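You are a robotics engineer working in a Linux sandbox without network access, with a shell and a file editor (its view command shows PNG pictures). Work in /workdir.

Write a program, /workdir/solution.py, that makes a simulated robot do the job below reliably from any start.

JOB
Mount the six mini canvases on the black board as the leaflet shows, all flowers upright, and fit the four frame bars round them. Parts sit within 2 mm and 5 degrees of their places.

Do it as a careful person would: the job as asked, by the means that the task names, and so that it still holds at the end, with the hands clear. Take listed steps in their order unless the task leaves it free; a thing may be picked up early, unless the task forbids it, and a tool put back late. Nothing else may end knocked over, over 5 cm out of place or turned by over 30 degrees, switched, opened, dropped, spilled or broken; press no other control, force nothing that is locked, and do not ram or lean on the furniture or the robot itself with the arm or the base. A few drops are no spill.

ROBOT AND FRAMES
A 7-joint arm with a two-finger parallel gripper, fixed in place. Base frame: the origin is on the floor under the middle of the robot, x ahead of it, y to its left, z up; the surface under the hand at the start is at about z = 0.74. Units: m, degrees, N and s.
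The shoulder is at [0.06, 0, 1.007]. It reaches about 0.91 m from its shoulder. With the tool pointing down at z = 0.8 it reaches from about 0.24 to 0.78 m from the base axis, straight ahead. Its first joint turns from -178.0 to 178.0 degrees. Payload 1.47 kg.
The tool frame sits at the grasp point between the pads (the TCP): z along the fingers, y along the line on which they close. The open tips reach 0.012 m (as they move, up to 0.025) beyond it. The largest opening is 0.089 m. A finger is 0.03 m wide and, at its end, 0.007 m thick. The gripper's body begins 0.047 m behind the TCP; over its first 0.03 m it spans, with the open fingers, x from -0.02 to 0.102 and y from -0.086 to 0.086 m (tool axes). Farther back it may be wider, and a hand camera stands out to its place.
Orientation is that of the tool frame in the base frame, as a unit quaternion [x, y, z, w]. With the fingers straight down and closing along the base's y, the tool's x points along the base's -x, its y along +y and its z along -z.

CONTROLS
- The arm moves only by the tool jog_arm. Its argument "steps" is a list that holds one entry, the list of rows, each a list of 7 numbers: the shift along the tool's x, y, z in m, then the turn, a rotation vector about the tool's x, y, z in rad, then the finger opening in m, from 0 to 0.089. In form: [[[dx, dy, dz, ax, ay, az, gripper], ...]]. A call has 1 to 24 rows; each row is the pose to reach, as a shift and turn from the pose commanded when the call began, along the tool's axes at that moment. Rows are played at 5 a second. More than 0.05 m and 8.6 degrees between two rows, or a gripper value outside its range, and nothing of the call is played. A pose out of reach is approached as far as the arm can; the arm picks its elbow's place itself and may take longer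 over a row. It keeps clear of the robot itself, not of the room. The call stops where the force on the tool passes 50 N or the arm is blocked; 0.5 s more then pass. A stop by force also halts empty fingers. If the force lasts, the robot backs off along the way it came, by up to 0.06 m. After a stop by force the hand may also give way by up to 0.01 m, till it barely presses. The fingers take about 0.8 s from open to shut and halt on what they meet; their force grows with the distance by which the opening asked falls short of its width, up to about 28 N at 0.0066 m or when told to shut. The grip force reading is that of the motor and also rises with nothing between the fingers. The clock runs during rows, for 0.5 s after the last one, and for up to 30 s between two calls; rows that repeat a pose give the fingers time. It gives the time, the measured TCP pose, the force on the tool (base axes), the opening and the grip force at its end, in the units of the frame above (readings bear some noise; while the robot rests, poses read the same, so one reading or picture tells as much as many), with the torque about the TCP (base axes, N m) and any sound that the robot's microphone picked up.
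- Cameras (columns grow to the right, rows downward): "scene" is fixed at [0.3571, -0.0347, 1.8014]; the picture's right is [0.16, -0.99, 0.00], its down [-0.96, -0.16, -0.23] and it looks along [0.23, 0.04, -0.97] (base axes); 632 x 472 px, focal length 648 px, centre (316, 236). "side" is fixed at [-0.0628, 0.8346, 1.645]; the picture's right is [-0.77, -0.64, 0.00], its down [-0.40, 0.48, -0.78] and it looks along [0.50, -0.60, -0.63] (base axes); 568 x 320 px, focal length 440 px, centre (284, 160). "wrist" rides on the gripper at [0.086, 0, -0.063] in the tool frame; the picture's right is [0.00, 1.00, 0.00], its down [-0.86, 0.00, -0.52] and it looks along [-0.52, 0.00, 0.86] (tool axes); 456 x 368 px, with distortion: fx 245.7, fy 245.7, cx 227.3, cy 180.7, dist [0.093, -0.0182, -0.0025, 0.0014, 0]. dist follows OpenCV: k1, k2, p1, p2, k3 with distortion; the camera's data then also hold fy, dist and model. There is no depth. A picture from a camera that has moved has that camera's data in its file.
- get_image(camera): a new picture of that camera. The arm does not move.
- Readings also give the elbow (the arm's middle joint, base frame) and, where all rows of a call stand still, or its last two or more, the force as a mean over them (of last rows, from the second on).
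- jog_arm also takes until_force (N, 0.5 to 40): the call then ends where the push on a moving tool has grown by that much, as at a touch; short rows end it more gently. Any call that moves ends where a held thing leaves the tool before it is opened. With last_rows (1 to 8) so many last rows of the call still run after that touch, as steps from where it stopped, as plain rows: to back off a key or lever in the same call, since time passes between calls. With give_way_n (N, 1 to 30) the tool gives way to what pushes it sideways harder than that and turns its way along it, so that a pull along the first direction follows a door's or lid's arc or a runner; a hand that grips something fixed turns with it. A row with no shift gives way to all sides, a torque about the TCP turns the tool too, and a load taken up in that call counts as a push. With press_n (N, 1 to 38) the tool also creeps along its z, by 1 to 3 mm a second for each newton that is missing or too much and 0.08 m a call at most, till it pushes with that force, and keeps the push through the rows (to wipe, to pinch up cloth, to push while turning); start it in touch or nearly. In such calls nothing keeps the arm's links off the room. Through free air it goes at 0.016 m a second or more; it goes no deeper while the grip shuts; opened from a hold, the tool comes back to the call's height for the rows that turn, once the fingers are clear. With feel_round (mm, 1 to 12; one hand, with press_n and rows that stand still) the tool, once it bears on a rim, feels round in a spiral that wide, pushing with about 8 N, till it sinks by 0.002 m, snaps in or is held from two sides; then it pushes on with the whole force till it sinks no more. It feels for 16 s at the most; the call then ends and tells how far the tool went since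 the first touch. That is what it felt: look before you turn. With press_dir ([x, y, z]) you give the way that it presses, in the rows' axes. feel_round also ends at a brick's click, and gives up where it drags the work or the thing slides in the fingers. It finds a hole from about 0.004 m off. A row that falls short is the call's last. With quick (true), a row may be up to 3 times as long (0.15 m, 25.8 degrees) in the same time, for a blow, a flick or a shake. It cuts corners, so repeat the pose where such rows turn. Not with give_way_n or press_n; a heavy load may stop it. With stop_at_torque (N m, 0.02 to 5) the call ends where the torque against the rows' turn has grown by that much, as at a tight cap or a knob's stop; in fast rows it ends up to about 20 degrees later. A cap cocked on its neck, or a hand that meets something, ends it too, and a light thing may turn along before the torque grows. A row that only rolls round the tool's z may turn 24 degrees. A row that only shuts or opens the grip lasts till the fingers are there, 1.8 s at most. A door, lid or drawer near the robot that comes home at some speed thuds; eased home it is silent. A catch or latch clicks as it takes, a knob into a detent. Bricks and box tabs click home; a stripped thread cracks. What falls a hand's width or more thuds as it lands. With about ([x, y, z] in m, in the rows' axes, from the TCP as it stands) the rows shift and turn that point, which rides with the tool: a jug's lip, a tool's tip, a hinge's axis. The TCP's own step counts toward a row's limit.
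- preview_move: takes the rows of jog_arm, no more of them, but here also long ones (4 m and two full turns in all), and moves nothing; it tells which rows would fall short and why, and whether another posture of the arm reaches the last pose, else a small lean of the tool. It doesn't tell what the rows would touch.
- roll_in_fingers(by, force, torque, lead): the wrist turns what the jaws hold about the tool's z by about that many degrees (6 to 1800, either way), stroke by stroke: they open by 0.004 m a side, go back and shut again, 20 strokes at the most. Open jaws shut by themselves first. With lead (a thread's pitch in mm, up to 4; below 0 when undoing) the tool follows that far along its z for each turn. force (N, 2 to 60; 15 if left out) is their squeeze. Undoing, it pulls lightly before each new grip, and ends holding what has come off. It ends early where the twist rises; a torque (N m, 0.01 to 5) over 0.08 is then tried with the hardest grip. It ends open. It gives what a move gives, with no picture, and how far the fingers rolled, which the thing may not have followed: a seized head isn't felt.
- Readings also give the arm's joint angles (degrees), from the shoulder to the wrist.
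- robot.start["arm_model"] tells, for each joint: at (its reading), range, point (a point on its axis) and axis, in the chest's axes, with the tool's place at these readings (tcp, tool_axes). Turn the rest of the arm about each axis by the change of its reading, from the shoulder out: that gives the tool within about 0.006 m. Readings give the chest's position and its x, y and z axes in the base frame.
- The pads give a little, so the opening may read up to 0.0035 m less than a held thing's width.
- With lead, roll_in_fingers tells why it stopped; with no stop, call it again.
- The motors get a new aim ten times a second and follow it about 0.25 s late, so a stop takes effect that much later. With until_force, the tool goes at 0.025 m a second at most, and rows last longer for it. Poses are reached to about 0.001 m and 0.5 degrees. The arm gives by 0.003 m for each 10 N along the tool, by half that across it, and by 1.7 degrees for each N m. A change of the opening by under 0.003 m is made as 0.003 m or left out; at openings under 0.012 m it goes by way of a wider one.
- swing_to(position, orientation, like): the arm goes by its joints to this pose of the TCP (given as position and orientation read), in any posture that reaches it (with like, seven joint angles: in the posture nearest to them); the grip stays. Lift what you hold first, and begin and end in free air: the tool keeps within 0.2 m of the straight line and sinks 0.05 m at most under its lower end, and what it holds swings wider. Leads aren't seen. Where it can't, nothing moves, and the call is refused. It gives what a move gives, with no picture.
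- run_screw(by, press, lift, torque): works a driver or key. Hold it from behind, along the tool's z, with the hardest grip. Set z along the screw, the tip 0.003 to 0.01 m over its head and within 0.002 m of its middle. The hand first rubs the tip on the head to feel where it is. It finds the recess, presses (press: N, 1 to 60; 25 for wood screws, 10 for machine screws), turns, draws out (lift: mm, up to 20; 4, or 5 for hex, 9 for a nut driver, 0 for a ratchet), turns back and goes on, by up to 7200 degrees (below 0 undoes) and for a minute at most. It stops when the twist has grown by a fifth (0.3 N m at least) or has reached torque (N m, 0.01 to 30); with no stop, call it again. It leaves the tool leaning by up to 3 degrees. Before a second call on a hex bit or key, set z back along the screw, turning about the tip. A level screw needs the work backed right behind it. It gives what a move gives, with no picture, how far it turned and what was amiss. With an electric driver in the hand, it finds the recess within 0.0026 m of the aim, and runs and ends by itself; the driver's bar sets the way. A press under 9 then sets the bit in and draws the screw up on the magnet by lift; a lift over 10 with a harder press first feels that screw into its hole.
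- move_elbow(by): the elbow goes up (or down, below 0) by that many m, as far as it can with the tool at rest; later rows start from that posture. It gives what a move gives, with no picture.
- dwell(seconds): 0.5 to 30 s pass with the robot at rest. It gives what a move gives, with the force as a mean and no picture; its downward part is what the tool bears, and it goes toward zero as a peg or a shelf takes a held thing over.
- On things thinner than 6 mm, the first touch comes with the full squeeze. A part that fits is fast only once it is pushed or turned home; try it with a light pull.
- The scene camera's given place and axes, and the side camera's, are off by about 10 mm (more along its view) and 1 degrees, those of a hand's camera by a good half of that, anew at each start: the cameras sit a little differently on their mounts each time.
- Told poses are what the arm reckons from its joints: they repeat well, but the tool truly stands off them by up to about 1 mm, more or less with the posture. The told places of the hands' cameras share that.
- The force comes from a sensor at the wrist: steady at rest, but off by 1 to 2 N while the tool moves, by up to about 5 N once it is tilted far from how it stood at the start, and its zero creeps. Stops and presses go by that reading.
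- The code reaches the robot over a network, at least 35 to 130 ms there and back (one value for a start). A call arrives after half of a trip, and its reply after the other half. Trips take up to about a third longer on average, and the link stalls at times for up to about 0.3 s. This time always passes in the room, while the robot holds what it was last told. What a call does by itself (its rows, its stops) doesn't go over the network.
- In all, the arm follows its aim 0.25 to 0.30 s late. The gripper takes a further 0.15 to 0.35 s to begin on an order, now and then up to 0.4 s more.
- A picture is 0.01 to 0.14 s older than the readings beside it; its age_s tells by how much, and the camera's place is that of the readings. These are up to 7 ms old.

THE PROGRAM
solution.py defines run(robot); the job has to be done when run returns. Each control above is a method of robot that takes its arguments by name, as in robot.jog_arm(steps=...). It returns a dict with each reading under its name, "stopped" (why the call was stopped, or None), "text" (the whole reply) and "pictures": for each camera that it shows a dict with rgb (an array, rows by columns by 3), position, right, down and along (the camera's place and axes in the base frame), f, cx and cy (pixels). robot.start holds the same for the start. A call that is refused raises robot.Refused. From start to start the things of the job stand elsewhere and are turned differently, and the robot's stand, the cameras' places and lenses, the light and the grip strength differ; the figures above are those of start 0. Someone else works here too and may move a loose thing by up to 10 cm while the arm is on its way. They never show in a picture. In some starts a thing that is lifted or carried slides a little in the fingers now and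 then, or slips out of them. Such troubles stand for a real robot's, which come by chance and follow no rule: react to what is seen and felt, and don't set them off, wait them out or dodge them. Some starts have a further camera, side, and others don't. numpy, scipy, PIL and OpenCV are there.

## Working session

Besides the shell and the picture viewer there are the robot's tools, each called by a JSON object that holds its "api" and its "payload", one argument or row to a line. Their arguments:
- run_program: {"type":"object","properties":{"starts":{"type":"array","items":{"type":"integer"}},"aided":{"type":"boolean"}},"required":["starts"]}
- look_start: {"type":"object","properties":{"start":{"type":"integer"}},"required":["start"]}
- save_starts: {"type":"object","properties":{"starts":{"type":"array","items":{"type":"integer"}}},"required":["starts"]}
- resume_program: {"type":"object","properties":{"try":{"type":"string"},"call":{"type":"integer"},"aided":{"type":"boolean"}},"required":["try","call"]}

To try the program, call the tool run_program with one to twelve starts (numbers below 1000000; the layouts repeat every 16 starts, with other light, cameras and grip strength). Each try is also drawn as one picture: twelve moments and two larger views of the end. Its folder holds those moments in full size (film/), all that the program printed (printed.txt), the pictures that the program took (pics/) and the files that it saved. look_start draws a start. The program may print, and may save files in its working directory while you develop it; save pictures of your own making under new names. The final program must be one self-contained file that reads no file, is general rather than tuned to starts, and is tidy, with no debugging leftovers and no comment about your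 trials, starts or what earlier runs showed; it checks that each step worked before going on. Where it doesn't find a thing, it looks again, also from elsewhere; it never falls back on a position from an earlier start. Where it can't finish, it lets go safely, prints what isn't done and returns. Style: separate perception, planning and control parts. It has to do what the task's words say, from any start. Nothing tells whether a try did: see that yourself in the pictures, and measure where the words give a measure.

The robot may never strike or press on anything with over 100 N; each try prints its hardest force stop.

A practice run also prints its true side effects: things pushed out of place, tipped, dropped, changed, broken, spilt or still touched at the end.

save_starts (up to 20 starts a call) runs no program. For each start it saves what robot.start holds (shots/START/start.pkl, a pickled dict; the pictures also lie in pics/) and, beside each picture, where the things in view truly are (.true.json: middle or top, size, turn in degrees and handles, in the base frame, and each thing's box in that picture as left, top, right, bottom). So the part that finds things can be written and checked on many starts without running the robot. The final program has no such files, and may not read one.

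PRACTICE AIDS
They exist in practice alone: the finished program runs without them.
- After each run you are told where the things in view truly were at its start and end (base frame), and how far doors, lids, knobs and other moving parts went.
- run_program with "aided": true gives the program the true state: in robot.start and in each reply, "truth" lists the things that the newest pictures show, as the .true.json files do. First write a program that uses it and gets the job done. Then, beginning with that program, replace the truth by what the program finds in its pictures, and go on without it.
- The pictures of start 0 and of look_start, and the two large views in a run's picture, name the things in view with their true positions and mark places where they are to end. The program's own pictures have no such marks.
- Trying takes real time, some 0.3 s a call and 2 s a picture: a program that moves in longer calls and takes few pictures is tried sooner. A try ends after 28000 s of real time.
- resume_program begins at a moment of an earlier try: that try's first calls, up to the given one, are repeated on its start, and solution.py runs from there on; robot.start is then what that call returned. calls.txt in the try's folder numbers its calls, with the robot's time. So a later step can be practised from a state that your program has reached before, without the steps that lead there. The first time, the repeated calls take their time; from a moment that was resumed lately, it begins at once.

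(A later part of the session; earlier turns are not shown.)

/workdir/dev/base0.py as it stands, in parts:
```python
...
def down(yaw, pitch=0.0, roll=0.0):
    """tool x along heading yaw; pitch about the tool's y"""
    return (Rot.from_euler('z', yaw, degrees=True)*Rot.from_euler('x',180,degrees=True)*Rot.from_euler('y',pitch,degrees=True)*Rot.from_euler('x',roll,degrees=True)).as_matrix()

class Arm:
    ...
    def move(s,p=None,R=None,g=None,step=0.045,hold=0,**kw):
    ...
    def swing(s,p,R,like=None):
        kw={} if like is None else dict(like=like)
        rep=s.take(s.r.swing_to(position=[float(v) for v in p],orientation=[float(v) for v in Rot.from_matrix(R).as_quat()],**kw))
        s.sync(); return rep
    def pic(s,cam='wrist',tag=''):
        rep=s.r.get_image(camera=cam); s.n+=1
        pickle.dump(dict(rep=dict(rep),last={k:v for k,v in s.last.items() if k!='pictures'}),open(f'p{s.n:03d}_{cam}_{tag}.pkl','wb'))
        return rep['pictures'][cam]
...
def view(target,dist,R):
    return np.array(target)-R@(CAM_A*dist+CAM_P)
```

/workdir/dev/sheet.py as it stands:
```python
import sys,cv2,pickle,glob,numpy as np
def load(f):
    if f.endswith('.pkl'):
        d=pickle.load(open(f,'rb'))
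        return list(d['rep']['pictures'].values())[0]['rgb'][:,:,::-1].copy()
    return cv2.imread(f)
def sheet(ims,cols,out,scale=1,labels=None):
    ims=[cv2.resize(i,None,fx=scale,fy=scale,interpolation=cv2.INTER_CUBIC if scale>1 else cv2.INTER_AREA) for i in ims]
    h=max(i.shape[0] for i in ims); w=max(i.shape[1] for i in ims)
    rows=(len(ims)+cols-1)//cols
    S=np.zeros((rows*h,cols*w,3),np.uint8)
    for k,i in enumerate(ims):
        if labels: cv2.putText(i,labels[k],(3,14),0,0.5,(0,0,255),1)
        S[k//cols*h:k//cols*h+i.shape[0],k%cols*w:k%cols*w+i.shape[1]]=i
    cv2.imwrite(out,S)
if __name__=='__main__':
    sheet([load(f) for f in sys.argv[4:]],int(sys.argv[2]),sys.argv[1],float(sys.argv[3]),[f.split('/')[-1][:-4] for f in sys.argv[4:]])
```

View /workdir/view/a.png

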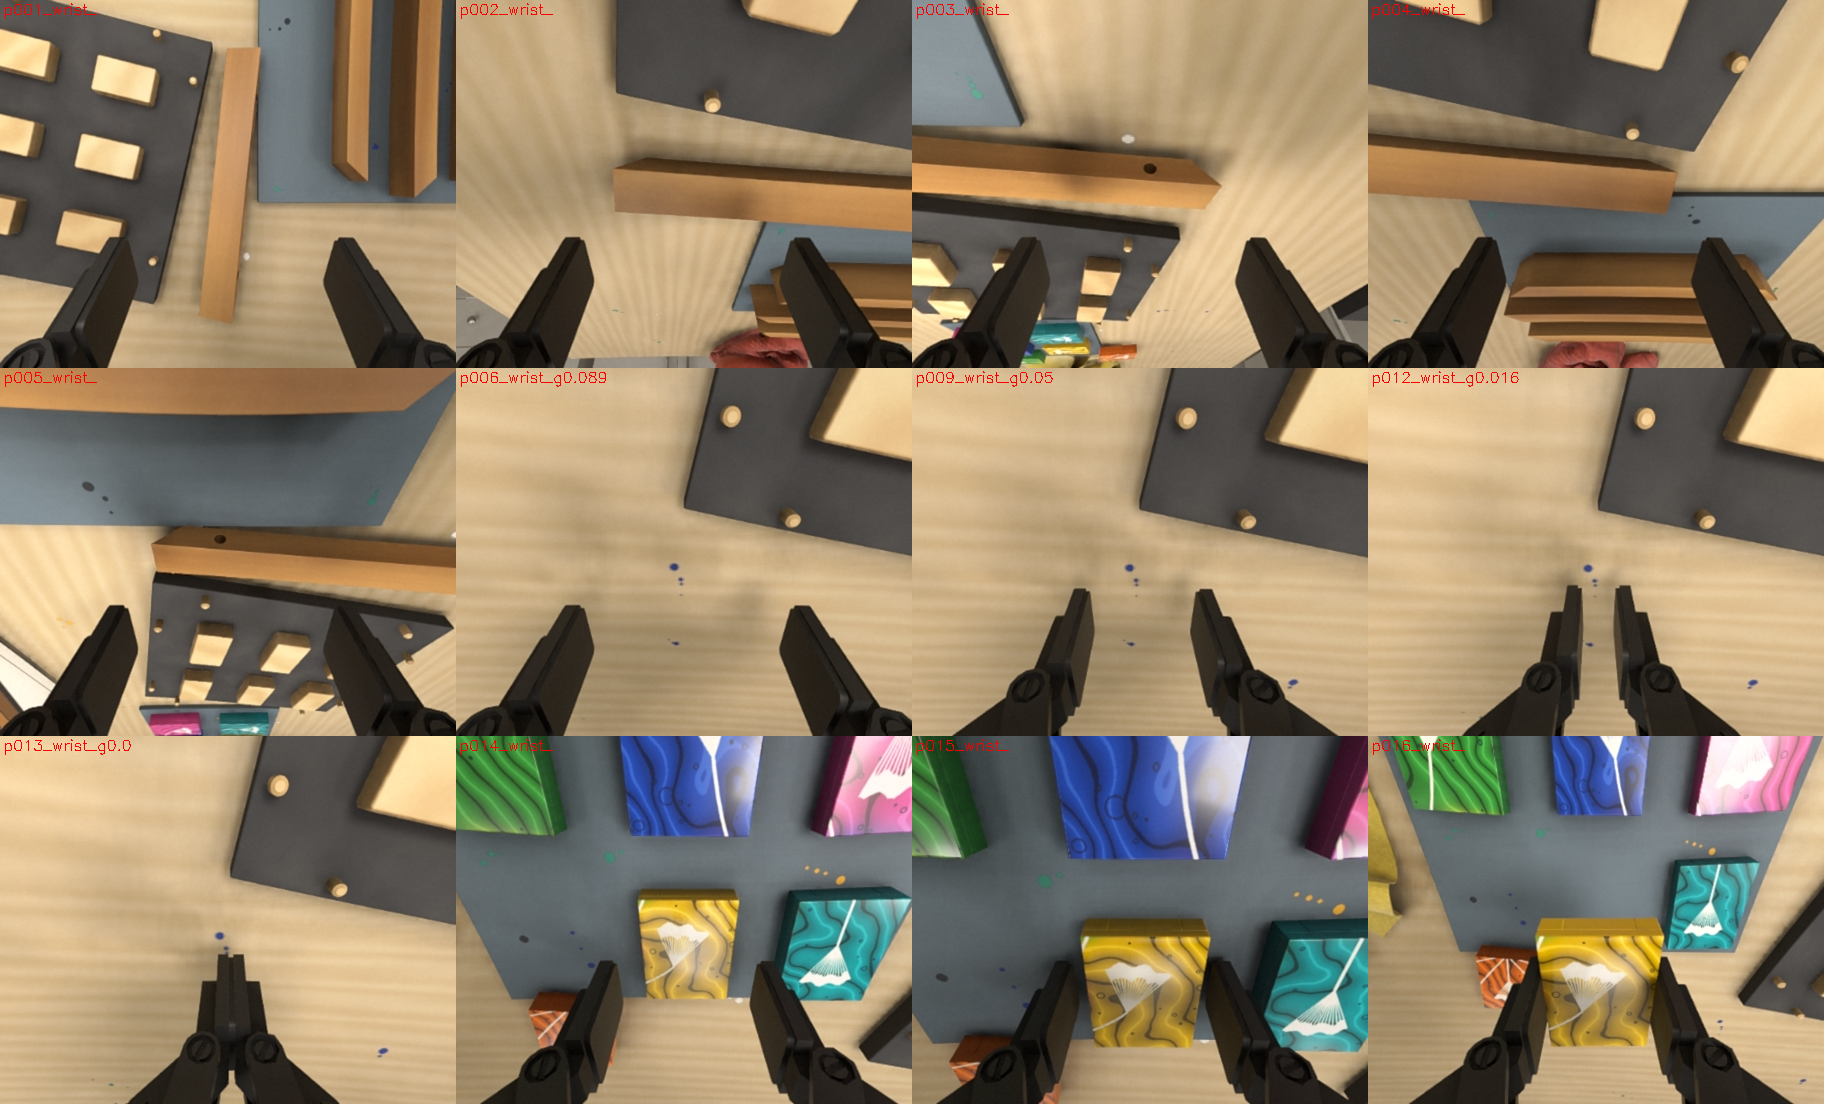

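View /workdir/view/b.png

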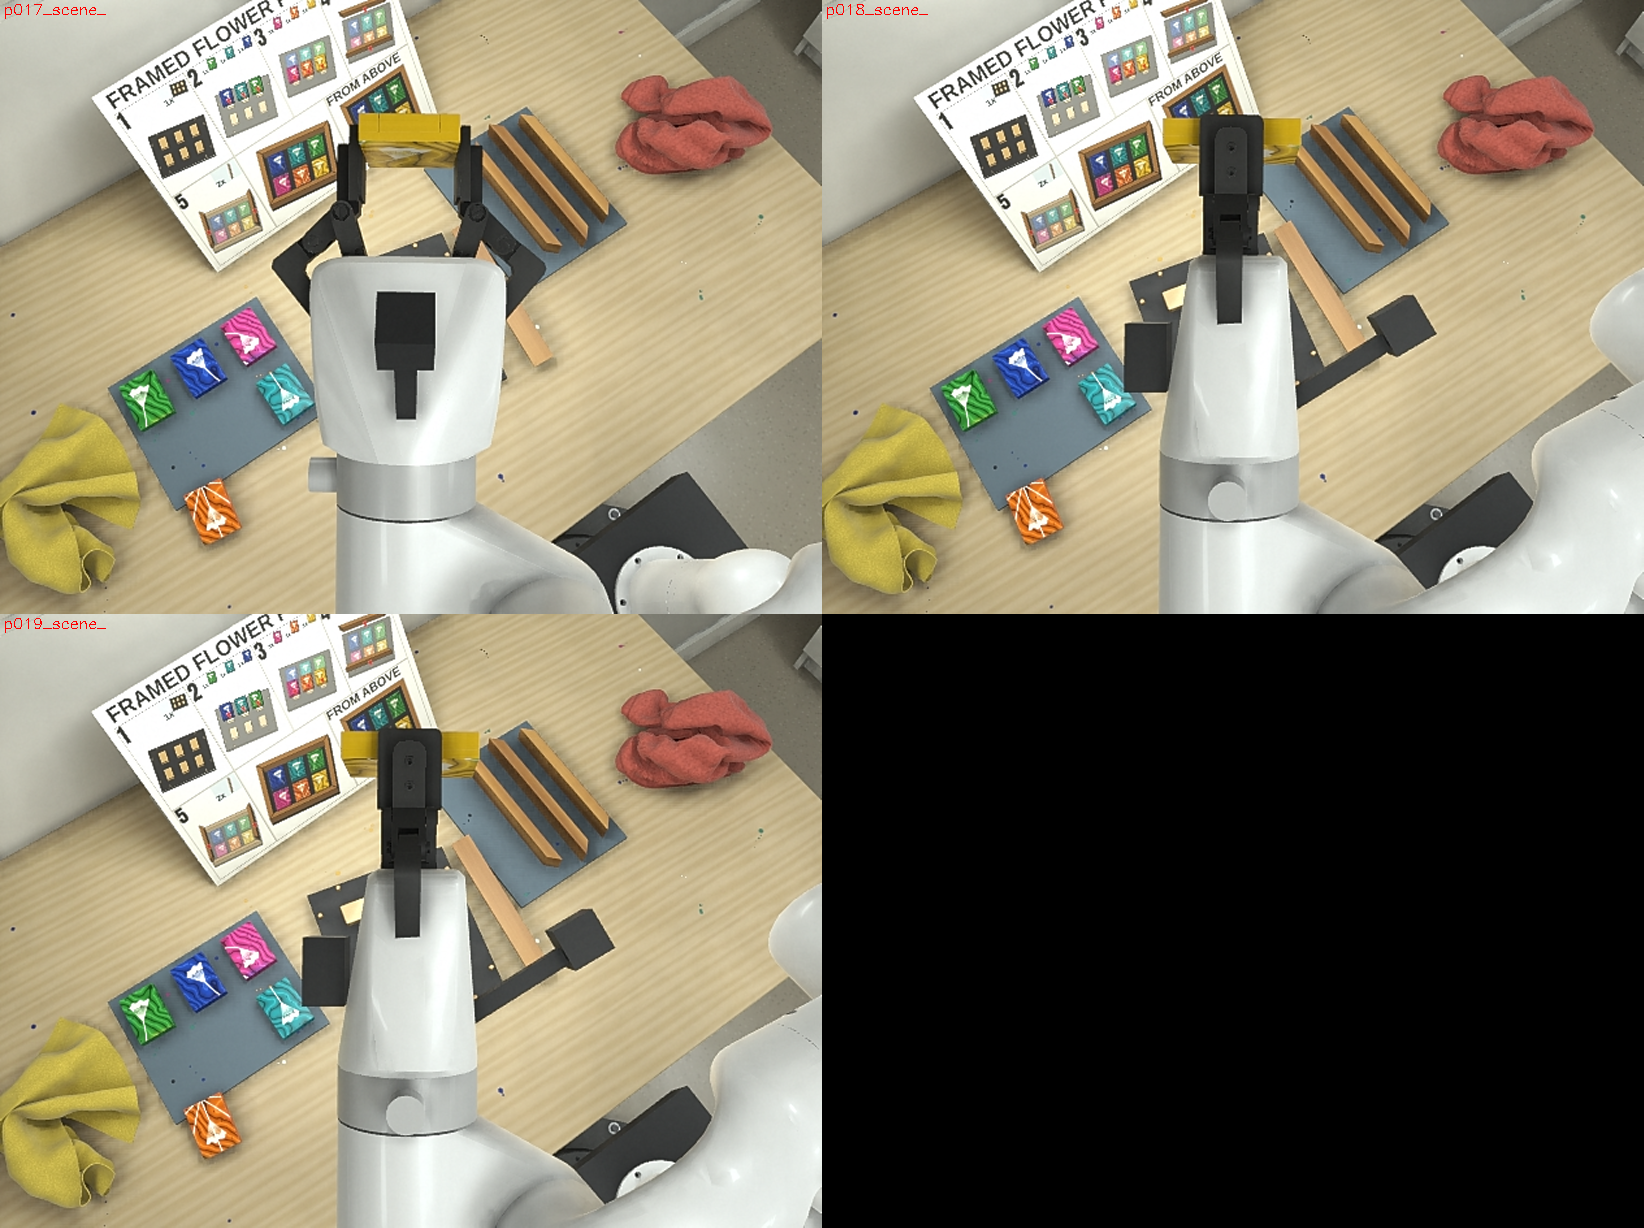

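```bash
cd /workdir
cat dev/base0.py > solution.py; cat >> solution.py <<'EOF'
def run(robot):
    a=Arm(robot)
    rep=a.swing([0.5,0.0,0.98],down(0),like=[0,10,0,90,0,80,0])
    B=np.array([0.54,0.071,0.755])
    L=[]
    for yaw in (-150,-90,-30,30,90,150):
        L.append((B,0.24,down(yaw,22)))
        L.append((B,0.22,down(yaw,0)))
        d=np.array([np.cos(np.radians(yaw)),np.sin(np.radians(yaw)),0])
        L.append((B+0.05*d,0.14,down(yaw,0)))
    for t,d,R in L:
        rep=a.move(view(t,d,R),R,hold=1); print(rep['position'],rep['joint angles']); a.pic()
EOF
```

```text
(no output)
```

{"api": "run_program", "payload": {
  "starts": [9],
  "aided": true
}}

```text
start 9: the program ran to its end; ended at 37 s after 37 calls; force stops 0; side effects: none; picture: runs/005_start9/film.png
truly, at the start (base frame, m): backing board middle [0.54, 0.071, 0.753], turned -13.0 degrees; blue mini canvas middle [0.655, 0.34, 0.753], turned -90.0 degrees; teal mini canvas middle [0.555, 0.26, 0.753], turned 92.0 degrees; green mini canvas middle [0.655, 0.42, 0.753], turned -92.0 degrees; yellow mini canvas middle [0.555, 0.34, 0.753], turned -90.0 degrees; orange mini canvas middle [0.475, 0.419, 0.75], turned 82.0 degrees; pink mini canvas middle [0.655, 0.26, 0.753], turned 92.0 degrees; long frame bar middle [0.508, -0.074, 0.751], turned 174.0 degrees; short frame bar middle [0.615, -0.175, 0.761], turned -180.0 degrees; long frame bar middle [0.615, -0.225, 0.761], turned 0.0 degrees; short frame bar middle [0.615, -0.275, 0.761], turned 0.0 degrees; frame bar board middle [0.615, -0.2, 0.743], turned -90.0 degrees; red painting t-shirt middle [0.556, -0.478, 0.775], its own corners (two of the hem, then the upper outer ends) [[0.497, -0.503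, 0.741], [0.547, -0.456, 0.741], [0.662, -0.489, 0.741], [0.581, -0.518, 0.741]], the middle of its top edge [0.572, -0.5, 0.817], 17% lying open
truly, at the end (base frame, m): backing board middle [0.54, 0.071, 0.753], turned -13.0 degrees; blue mini canvas middle [0.655, 0.34, 0.753], turned -90.0 degrees; teal mini canvas middle [0.555, 0.26, 0.753], turned 92.0 degrees; green mini canvas middle [0.655, 0.42, 0.753], turned -92.0 degrees; yellow mini canvas middle [0.555, 0.34, 0.753], turned -90.0 degrees; orange mini canvas middle [0.475, 0.419, 0.75], turned 82.0 degrees; pink mini canvas middle [0.655, 0.26, 0.753], turned 92.0 degrees; long frame bar middle [0.508, -0.074, 0.751], turned 174.0 degrees; short frame bar middle [0.615, -0.175, 0.761], turned -180.0 degrees; long frame bar middle [0.615, -0.225, 0.761], turned 0.0 degrees; short frame bar middle [0.615, -0.275, 0.761], turned 0.0 degrees; mini canvas board middle [0.605, 0.34, 0.743], turned -90.0 degrees; frame bar board middle [0.615, -0.2, 0.743], turned -90.0 degrees; float frame leaflet middle [0.88, 0.045, 0.873], turned -86.0 degrees
[0.5558, 0.0806, 0.9019] [12.8, 26.7, -0.7, 90.4, -6.1, 84.0, 164.2]
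[0.516, 0.0575, 0.8805] [8.3, 4.5, -1.3, 126.7, 0.8, 48.9, 156.5]
[0.5082, 0.0538, 0.8121] [8.1, 10.9, -1.5, 131.8, 1.3, 37.5, 155.7]
[0.5403, 0.0891, 0.9022] [15.5, 12.7, 3.7, 112.6, -23.3, 64.2, 121.5]
[0.5398, 0.0432, 0.88] [3.6, 8.2, 1.5, 122.1, 0.0, 49.5, 95.1]
[0.5394, 0.0352, 0.8118] [3.2, 15.4, 1.0, 125.6, 0.0, 39.0, 94.2]
[0.5245, 0.0808, 0.9019] [9.3, -3.3, 4.6, 137.5, -27.8, 32.8, 65.9]
[0.5637, 0.0572, 0.8809] [4.6, 12.6, 1.8, 116.2, 0.0, 51.2, 36.6]
[0.5712, 0.0536, 0.8116] [4.4, 20.5, 1.5, 117.8, -0.2, 41.6, 36.2]
[0.5249, 0.0622, 0.9022] [-0.7, -5.8, 6.8, 142.0, 23.4, 25.0, -43.5]
[0.5638, 0.0851, 0.8807] [1.0, 13.4, 8.8, 115.3, -2.0, 51.3, -18.9]
[0.5715, 0.09, 0.8125] [-0.6, 21.7, 10.9, 116.5, -5.2, 42.2, -16.4]
[0.5395, 0.0536, 0.9017] [-24.4, 8.2, 22.7, 120.9, 23.8, 54.7, -106.3]
[0.5403, 0.0998, 0.8806] [-11.3, 10.7, 23.9, 119.9, -5.3, 50.4, -74.3]
[0.5401, 0.1088, 0.8129] [-9.1, 18.5, 22.3, 122.6, -10.2, 40.7, -69.9]
[0.5555, 0.0626, 0.9016] [-25.4, 27.4, 33.1, 95.4, -1.4, 79.0, -142.4]
[0.5157, 0.0857, 0.8812] [-24.5, 6.3, 35.6, 125.9, -4.5, 49.1, -136.0]
[0.5082, 0.0907, 0.8121] [-21.9, 14.1, 33.3, 130.4, -12.1, 38.3, -129.8]
```

```bash
cd /workdir; cat > dev/core0.py <<'EOF'
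import numpy as np, cv2, pickle, glob
from scipy.spatial.transform import Rotation
from scipy.optimize import least_squares
from scipy.ndimage import gaussian_filter1d

def pose(R=np.eye(3), p=(0,0,0)):
    T=np.eye(4); T[:3,:3]=R; T[:3,3]=p; return T
def inv(T):
    return pose(T[:3,:3].T, -T[:3,:3].T@T[:3,3])
def carry(T,P): return np.asarray(P)@T[:3,:3].T+T[:3,3]
def twist(v): return pose(Rotation.from_rotvec(v[3:6]).as_matrix(), v[:3])
def flat(x,y,z,yaw): return pose(Rotation.from_euler('z',yaw,degrees=True).as_matrix(),(x,y,z))

class Prism:
    def __init__(s, outline, z0, z1):
        o=np.asarray(outline,float); k=len(o); s.k=k
        s.V=np.vstack([np.c_[o,np.full(k,z1)],np.c_[o,np.full(k,z0)]])
        d=np.roll(o,-1,0)-o; n=np.c_[d[:,1],-d[:,0],np.zeros(k)]; n/=np.linalg.norm(n,axis=1)[:,None]
        s.N=np.vstack([n,[0,0,1],[0,0,-1]]); s.D=np.r_[(n[:,:2]*o).sum(1),z1,-z0]
        i=np.arange(k); j=(i+1)%k
        s.E=np.vstack([np.c_[i,j,i,np.full(k,k)],np.c_[j+k,i+k,i,np.full(k,k+1)],np.c_[j,j+k,i,j]])
def rect(a,b,x=0,y=0): return np.array([[-a,-b],[a,-b],[a,b],[-a,b]])/2+[x,y]
def disc(d,x,y,k=8):
    t=np.arange(k)*2*np.pi/k; return np.c_[np.cos(t),np.sin(t)]*d/2/np.cos(np.pi/k)+[x,y]
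def hidden(eye,P,solid,grow=0.0):
    """which segments eye->P pass through the solid (all in its frame)"""
    a=solid.N@eye-solid.D-grow; b=(P-eye)@solid.N.T
    with np.errstate(divide='ignore',invalid='ignore'): t=-a/b
    lo=np.where(b<0,t,-np.inf).max(1); hi=np.where(b>=0,np.where(b>0,t,np.where(a>0,-np.inf,np.inf)),np.inf).min(1)
    return (lo<hi)&(lo<1)&(hi>0)

class View:
    def __init__(s,pic):
        s.rgb=pic['rgb'].astype(np.float32)
        R=np.column_stack([pic['right'],pic['down'],pic['along']]); u,_,vt=np.linalg.svd(R)
        s.told=pose(u@vt,pic['position']); s.f=np.array([pic['f'],pic.get('fy',pic['f'])]); s.c=np.array([pic['cx'],pic['cy']])
        s.dist=np.array(pic.get('dist',np.zeros(5)),float)
    def pix(s,C):
        x=C[...,0]/C[...,2]; y=C[...,1]/C[...,2]; r=x*x+y*y; k1,k2,p1,p2,k3=s.dist
        g=1+r*(k1+r*(k2+r*k3))
        return np.stack([x*g+2*p1*x*y+p2*(r+2*x*x),y*g+p1*(r+2*y*y)+2*p2*x*y],-1)*s.f+s.c
def loadrun(pat):
    out=[]
    for f in sorted(glob.glob(pat)):
        d=pickle.load(open(f,'rb')); v=View(list(d['rep']['pictures'].values())[0]); l=d['last']
        v.tool=pose(Rotation.from_quat(l['orientation']).as_matrix(),l['position']); v.g=l['gripper_width']; v.truth=d['rep'].get('truth'); v.last=l
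        out.append(v)
    return out
EOF
cat > dev/metro.py <<'EOF'
from core0 import *
from sheet import sheet
V=loadrun('../runs/005_start9/p*.pkl')
M=[inv(v.tool)@v.told for v in V]
print(np.mean(M,0).round(5), np.std([m[:3,3] for m in M],0))
MOUNT=np.mean(M,0)
for s in range(16):
    d=pickle.load(open(f'../shots/{s}/start.pkl','rb')); v=View(d['pictures']['wrist']); T=pose(Rotation.from_quat(d['orientation']).as_matrix(),d['position'])
    m=inv(T)@v.told; print(s,m[:3,3].round(4),m[:3,2].round(3),v.f,v.c,v.dist)
names=['L','W','H','bx','by','bw','bl','bh','lx','ly','sx','sy','pd','ph']
S0=np.array([238,212,15,64,43,26,46,12,80,98,111,60,6,8.])/1000
def shape(q):
    L,W,H,bx,by,bw,bl,bh,lx,ly,sx,sy,pd,ph=q
    out=[Prism(rect(L,W),-H,0)]
    out+=[Prism(rect(bw,bl,i*bx,j*by),0,bh) for j in (1,-1) for i in (-1,0,1)]
    out+=[Prism(disc(pd,i*x,j*y),0,ph) for x,y in ((lx,ly),(sx,sy)) for i in (1,-1) for j in (1,-1)]
    return out
def draw(v,T,sol,sc=3):
    im=cv2.resize(v.rgb[:,:,::-1].astype(np.uint8),None,fx=sc,fy=sc,interpolation=cv2.INTER_CUBIC); eye=inv(T)[:3,3]
    for s in sol:
        fr=s.N@eye>s.D
        for a,b,f,g in s.E:
            if fr[f] or fr[g]:
                P=s.V[a]+np.linspace(0,1,12)[:,None]*(s.V[b]-s.V[a]); C=carry(T,P)
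                if (C[:,2]<0.02).any() or (np.abs(C[:,:2]/C[:,2:])>1.5).any(): continue
                cv2.polylines(im,[((v.pix(C)+.5)*sc*16-8).astype(np.int32)],False,(0,255,0),1,cv2.LINE_AA,4)
    return im
if __name__=='__main__':
    B=flat(.54,.071,.755,-13)
    sheet([draw(v,inv(v.told)@B,shape(S0),2) for v in (V[0],V[9])],2,'../view/a.png')
EOF
cd dev; python3 metro.py
```

```text
[[ 1.0000e-05 -8.5615e-01 -5.1672e-01  8.6240e-02]
 [ 1.0000e+00 -1.0000e-04  2.0000e-04  1.0000e-05]
 [-2.3000e-04 -5.1672e-01  8.5615e-01 -6.3420e-02]
 [ 0.0000e+00  0.0000e+00  0.0000e+00  1.0000e+00]] [0.00042198 0.00050486 0.00022487]
0 [ 0.0865  0.0004 -0.0634] [-0.517  0.001  0.856] [245.7 245.7] [227.3 180.7] [ 0.093  -0.0182 -0.0025  0.0014  0.    ]
1 [ 0.0859 -0.0007 -0.0635] [-0.515 -0.     0.857] [245.7 245.7] [227.3 180.7] [ 0.093  -0.0182 -0.0025  0.0014  0.    ]
2 [ 0.0853  0.0001 -0.0631] [-0.518  0.002  0.855] [245.7 245.7] [227.3 180.7] [ 0.093  -0.0182 -0.0025  0.0014  0.    ]
3 [ 0.0865 -0.0002 -0.0636] [-0.517 -0.001  0.856] [245.7 245.7] [227.3 180.7] [ 0.093  -0.0182 -0.0025  0.0014  0.    ]
4 [ 0.0857  0.0002 -0.0632] [-0.517  0.001  0.856] [245.7 245.7] [227.3 180.7] [ 0.093  -0.0182 -0.0025  0.0014  0.    ]
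5 [ 0.0857  0.0003 -0.0635] [-0.519 -0.001  0.855] [245.7 245.7] [227.3 180.7] [ 0.093  -0.0182 -0.0025  0.0014  0.    ]
6 [ 0.0858  0.0006 -0.0635] [-0.517 -0.     0.856] [245.7 245.7] [227.3 180.7] [ 0.093  -0.0182 -0.0025  0.0014  0.    ]
7 [ 0.0857 -0.0001 -0.0633] [-0.517 -0.     0.856] [245.7 245.7] [227.3 180.7] [ 0.093  -0.0182 -0.0025  0.0014  0.    ]
8 [ 0.0859  0.0004 -0.0633] [-0.519 -0.001  0.855] [245.7 245.7] [227.3 180.7] [ 0.093  -0.0182 -0.0025  0.0014  0.    ]
9 [ 0.0868 -0.0001 -0.0633] [-0.518 -0.001  0.855] [245.7 245.7] [227.3 180.7] [ 0.093  -0.0182 -0.0025  0.0014  0.    ]
10 [ 0.0867 -0.0002 -0.0631] [-0.516  0.001  0.856] [245.7 245.7] [227.3 180.7] [ 0.093  -0.0182 -0.0025  0.0014  0.    ]
11 [ 0.0864 -0.0004 -0.063 ] [-0.517  0.001  0.856] [245.7 245.7] [227.3 180.7] [ 0.093  -0.0182 -0.0025  0.0014  0.    ]
12 [ 0.086   0.0004 -0.0632] [-0.519  0.002  0.855] [245.7 245.7] [227.3 180.7] [ 0.093  -0.0182 -0.0025  0.0014  0.    ]
13 [ 0.0896 -0.0003 -0.0618] [-0.518 -0.001  0.855] [245.7 245.7] [227.3 180.7] [ 0.093  -0.0182 -0.0025  0.0014  0.    ]
14 [ 0.0858  0.0001 -0.0631] [-0.517  0.     0.856] [245.7 245.7] [227.3 180.7] [ 0.093  -0.0182 -0.0025  0.0014  0.    ]
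15 [ 0.0859  0.0007 -0.0636] [-0.517  0.     0.856] [245.7 245.7] [227.3 180.7] [ 0.093  -0.0182 -0.0025  0.0014  0.    ]
```

View /workdir/view/a.png

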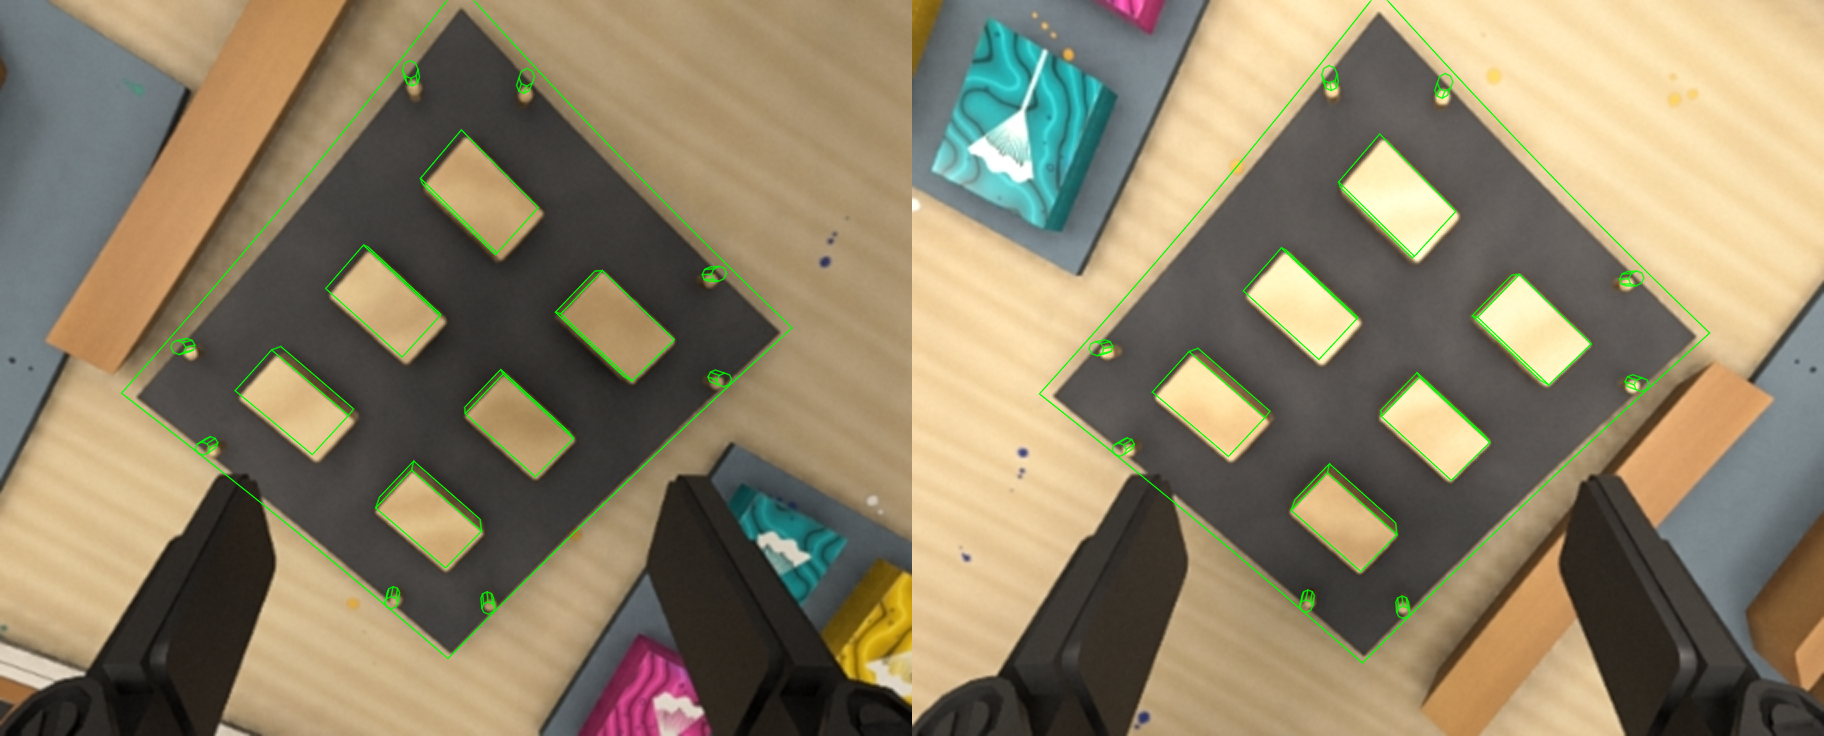

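```bash
cd /workdir/dev; cat > metro2.py <<'EOF'
from core0 import *
from sheet import sheet
import io,contextlib
with contextlib.redirect_stdout(io.StringIO()):
    from metro import V,MOUNT,names,S0,shape,draw
def tip(g): return np.interp(g,[0,.016,.03,.04,.05,.06,.075,.089],[.0245,.025,.025,.024,.0228,.021,.017,.012])
def fingers(g):
    out=[]
    for s in (1,-1):
        out.append(Prism(rect(.030,.011,0,s*(g/2+.0055)),-.06,tip(g)))
    return out
def measure(v,T,sol,S,occ,seg=8):
    eye=inv(T)[:3,3]; rec=[]
    for si,s in enumerate(sol):
        fr=s.N@eye>s.D
        for ei,(a,b,f,g) in enumerate(s.E):
            sil=fr[f]!=fr[g]
            if not sil: continue
            C=carry(T,s.V[[a,b]])
            if (C[:,2]<0.02).any(): continue
            L=np.linalg.norm(np.diff(C[:,:2]/C[:,2:],axis=0))*v.f[0]
            ln=np.linalg.norm(s.V[a]-s.V[b])
            if si>6: n=1; t=np.linspace(.3,.7,seg)[None]
            else:
                tr=min(.3,max(2.5/L,.003/ln)); n=max(1,int(L*(1-2*tr)/12)); t=np.linspace(tr,1-tr,n*seg).reshape(n,seg)
            P=s.V[a]+t[...,None]*(s.V[b]-s.V[a]); C=carry(T,P)
            ok=(np.abs(C[...,:2]/C[...,2:])<1.1).all((1,2))
            uv=v.pix(C); d=v.pix(carry(T,P+(s.V[b]-s.V[a])*1e-3))-uv; d/=np.linalg.norm(d,axis=-1,keepdims=True); nr=d[...,::-1]*[1,-1]
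            cen=v.pix(carry(T,P+1e-3*(s.V.mean(0)-P)))-uv
            nr*=-np.sign((nr*cen).sum(-1,keepdims=True))
            m=S+1; ok&=((uv>m)&(uv<np.array(v.rgb.shape[1::-1])-1-m)).all((1,2))
            for sj,o in enumerate(sol):
                if sj not in (0,si): ok&=~hidden(eye,P.reshape(-1,3),o,.001).reshape(n,seg).any(1)
            for To,o in occ: ok&=~hidden(inv(To)[:3,3],carry(inv(To),C.reshape(-1,3)),o,.003).reshape(n,seg).any(1)
            for i in np.nonzero(ok)[0]:
                off=np.arange(-S-1,S+1.01,.25); q=(uv[i][:,None]+nr[i][:,None]*off[None,:,None]).astype(np.float32)
                pr=cv2.remap(v.rgb,q[...,0],q[...,1],cv2.INTER_CUBIC).mean(0)
                lum=np.log(pr[:,0]+10) if S>1.6 else pr[:,0]/100
                gr=gaussian_filter1d(lum,2.4,order=1)*4*(1 if si==0 else -1)
                k=np.argmax(gr[4:-4])+4
                if gr[k]<.05 or gr[k]<gr[k-1] or gr[k]<gr[k+1]: continue
                dk=(gr[k-1]-gr[k+1])/2/(gr[k-1]-2*gr[k]+gr[k+1])
                rec.append((si,a,b,t[i].mean(),*nr[i].mean(0),((uv[i]*nr[i].mean(0)).sum(-1)).mean()+off[k]+dk*.25,0 if (a<s.k and b<s.k) else 1 if a>=s.k and b>=s.k else 2))
    return np.array(rec)
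def pts(sol,r):
    off=np.cumsum([0]+[len(s.V) for s in sol]); W=np.vstack([s.V for s in sol]); o=off[r[:,0].astype(int)]
    A=W[o+r[:,1].astype(int)]; B=W[o+r[:,2].astype(int)]; return A+r[:,3:4]*(B-A)
def solve(V,B0,q0,use='told',pervar=0.0005,free=None,x=None,Ss=(8,5,3,2,1.5,1.5)):
    n=len(V); nq=len(q0)
    if x is None: x=np.zeros(12+nq+6*n+5)
    def Ts(x):
        B=B0@twist(x[:6]); X=twist(x[6:12])
        return [inv((v.told if use=='told' else v.tool@MOUNT)@inv(MOUNT)@twist(x[12+nq+6*i:18+nq+6*i])@MOUNT@X)@B for i,v in enumerate(V)]
    for S in Ss:
        sol=shape(q0+x[12:12+nq])
        R=[measure(v,T,sol,S,[(inv(MOUNT@twist(x[6:12])),f) for f in fingers(v.g)]) for v,T in zip(V,Ts(x))]
        def res(x,parts=False):
            sol=shape(q0+x[12:12+nq]); e=x[-5:]
            o=[]
            for v,T,r in zip(V,Ts(x),R):
                uv=v.pix(carry(T,pts(sol,r))); d=(uv-v.c); uv=uv+d*(e[1]+e[2]*(d**2).sum(1,keepdims=True)/245**2)+e[3:5]
                o.append((uv*r[:,4:6]).sum(1)-r[:,6]+e[0]*np.where(r[:,0]==0,-1,1))
            if parts: return o
            pv=x[12+nq:-5].reshape(n,6)/np.array([pervar]*3+[pervar*3]*3)
            return np.r_[np.concatenate(o)/.3,pv.ravel(),x[12:12+nq]/(.002 if S<4 else .0003),e/([.3,.01,.01,2,2] if S<2 and free else [.3 if S<2 else .01,1e-5,1e-5,.001,.001])]
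        for it in range(3):
            r0=res(x); J=np.array([(res(x+1e-6*np.eye(len(x))[k])-r0)/1e-6 for k in range(len(x))]).T
            m=sum(len(r) for r in R); w=np.ones(len(r0)); w[:m]=1/np.sqrt(1+(r0[:m]/max(1.5,S*1.2 if S>2 else 0))**2)
            x=x-np.linalg.lstsq(J*w[:,None],r0*w,rcond=None)[0]
        o=res(x,True); print(S,m,'med',np.median(np.abs(np.concatenate(o))).round(3))
    np.set_printoptions(precision=2,suppress=True,linewidth=150)
    print('board',(B0@twist(x[:6]))[:3,3]*1000,np.degrees(x[3:6]),'mount',x[6:9]*1000,np.degrees(x[9:12]),'bias,f,k,c',x[-5:]*[1,100,100,1,1])
    print(dict(zip(names,((q0+x[12:12+nq])*1000).round(2).tolist())))
    pv=x[12+nq:-5].reshape(n,6); print('per view std mm',pv[:,:3].std(0)*1000,np.degrees(pv[:,3:].std(0)))
    return x,Ts(x),R,o
if __name__=='__main__':
    B=flat(.54,.071,.755,-13)
    x,T,R,o=solve(V,B,S0)
    print(x[26:-5].reshape(-1,6)*[1000,1000,1000,57,57,57])
    solve(V,B,S0,use='tool',x=x,Ss=(1.5,1.5))
    x,T,R,o=solve(V,B,S0,free=True,x=x,Ss=(1.5,1.5))
    r=np.vstack(R); o=np.concatenate(o)
    for si in range(15): print(si,[(np.median(o[(r[:,0]==si)&(r[:,7]==k)]).round(2).item(),int(((r[:,0]==si)&(r[:,7]==k)).sum())) for k in range(3) if ((r[:,0]==si)&(r[:,7]==k)).any()])
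    sheet([draw(V[i],T[i],shape(S0+x[12:26]),4)[:800] for i in (11,)],1,'../view/a.png')
EOF
time python3 metro2.py
```

```text
8 2609 med 0.698
5 3189 med 0.404
3 3204 med 0.302
2 3165 med 0.226
1.5 3156 med 0.161
1.5 3166 med 0.163
board [540.12  71.47 754.26] [ 0.03 -0.09  0.11] mount [-1.48 -0.72 -6.77] [ 0.26  0.13 -0.  ] bias,f,k,c [-0.09 -0.   -0.   -0.    0.  ]
{'L': 236.83, 'W': 210.71, 'H': 14.48, 'bx': 66.02, 'by': 42.94, 'bw': 28.08, 'bl': 48.09, 'bh': 12.76, 'lx': 79.85, 'ly': 97.76, 'sx': 110.77, 'sy': 59.85, 'pd': 5.62, 'ph': 8.29}
per view std mm [0.17 0.2  0.22] [0.03 0.07 0.03]
[[-0.03  0.06 -0.1  -0.03  0.05  0.07]
 [ 0.22  0.    0.1  -0.01 -0.15 -0.02]
 [-0.17  0.15  0.45  0.02 -0.02  0.02]
 [-0.06 -0.12 -0.08 -0.    0.1   0.02]
 [ 0.21 -0.43 -0.14 -0.04  0.02  0.02]
 [ 0.05 -0.14 -0.08 -0.02  0.04 -0.01]
 [-0.    0.13  0.07 -0.02  0.01 -0.01]
 [-0.58  0.11  0.22 -0.01 -0.05 -0.05]
 [-0.07  0.14  0.27  0.06 -0.01 -0.02]
 [ 0.07 -0.07 -0.09 -0.04  0.04 -0.01]
 [ 0.12  0.07  0.23 -0.01 -0.11 -0.01]
 [-0.07  0.01  0.05  0.06 -0.05  0.01]
 [ 0.04  0.56 -0.33 -0.    0.09 -0.  ]
 [ 0.04 -0.18 -0.2  -0.04  0.04  0.05]
 [ 0.08 -0.11 -0.52 -0.02  0.07  0.  ]
 [ 0.08  0.06  0.    0.05 -0.01 -0.05]
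 [ 0.04 -0.18  0.17  0.02 -0.04 -0.03]
 [ 0.03 -0.05 -0.01  0.03 -0.03  0.02]]
1.5 3101 med 0.16
1.5 3157 med 0.166
board [540.55  71.23 754.22] [ 0.   -0.05  0.11] mount [-1.48 -0.72 -6.89] [ 0.27  0.13 -0.  ] bias,f,k,c [-0.1 -0.  -0.  -0.   0. ]
{'L': 236.98, 'W': 210.85, 'H': 14.11, 'bx': 66.07, 'by': 42.97, 'bw': 28.09, 'bl': 48.11, 'bh': 12.78, 'lx': 79.88, 'ly': 97.79, 'sx': 110.79, 'sy': 59.86, 'pd': 5.71, 'ph': 8.3}
per view std mm [0.15 0.21 0.2 ] [0.03 0.07 0.05]
1.5 3157 med 0.162
1.5 2911 med 0.142
board [540.12  71.48 754.05] [ 0.02 -0.09  0.11] mount [-1.57 -0.77 -6.83] [ 0.11  0.12 -0.  ] bias,f,k,c [-0.13  0.38  0.03 -0.15  0.6 ]
{'L': 236.1, 'W': 210.1, 'H': 13.05, 'bx': 65.8, 'by': 42.81, 'bw': 28.12, 'bl': 48.01, 'bh': 12.8, 'lx': 79.59, 'ly': 97.44, 'sx': 110.4, 'sy': 59.65, 'pd': 5.74, 'ph': 8.31}
per view std mm [0.21 0.2  0.23] [0.04 0.08 0.03]
0 [(0.03, 833), (-0.05, 165), (-0.11, 6)]
1 [(-0.14, 82), (0.12, 62), (0.22, 34)]
2 [(-0.11, 90), (0.32, 62), (0.05, 32)]
3 [(-0.13, 77), (0.08, 64), (0.34, 33)]
4 [(-0.14, 79), (-0.06, 65), (0.11, 34)]
5 [(-0.1, 92), (0.35, 59), (0.19, 32)]
6 [(-0.1, 82), (0.04, 56), (0.28, 31)]
7 [(-0.05, 40), (0.28, 24), (0.09, 22)]
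8 [(-0.09, 66), (0.15, 37), (0.07, 33)]
9 [(-0.01, 61), (0.12, 48), (0.11, 35)]
10 [(-0.05, 41), (0.19, 29), (0.07, 24)]
11 [(-0.08, 47), (0.02, 20), (0.41, 20)]
12 [(-0.02, 41), (0.12, 14), (0.4, 19)]
13 [(-0.08, 45), (0.08, 43), (0.1, 26)]
14 [(-0.04, 52), (0.05, 31), (0.15, 23)]
real	0m28.475s
user	0m31.869s
sys	0m0.108s
```

View /workdir/view/a.png

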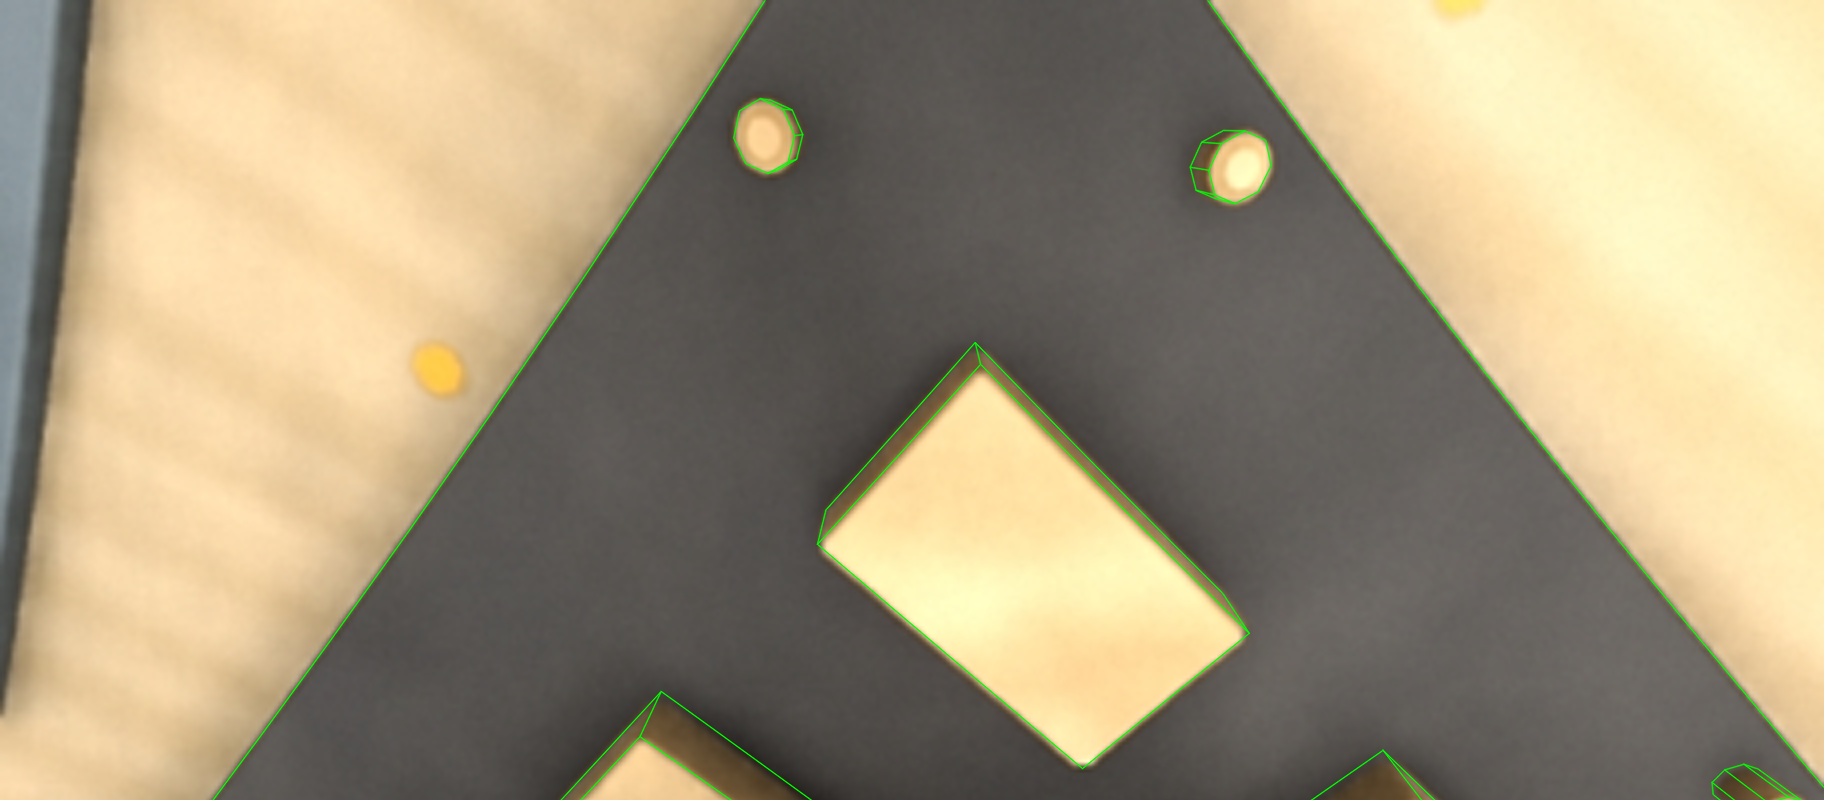

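```bash
cd /workdir
cat dev/base0.py > solution.py; cat >> solution.py <<'EOF'
def run(robot):
    a=Arm(robot)
    R=down(0,31)
    rep=a.swing(view([0.58,0,0.74],0.37,R),R,like=[0,-10,0,110,0,30,0]); print(rep['joint angles'],rep['clock'])
    for y,yaw in ((0,0),(0.3,0),(-0.3,0)):
        R=down(yaw,31)
        rep=a.move(view([0.58,y,0.74],0.37,R),R,hold=2); print(rep['position'],rep['joint angles']); a.pic()
    a.pic('scene')
EOF
```

```text
(no output)
```

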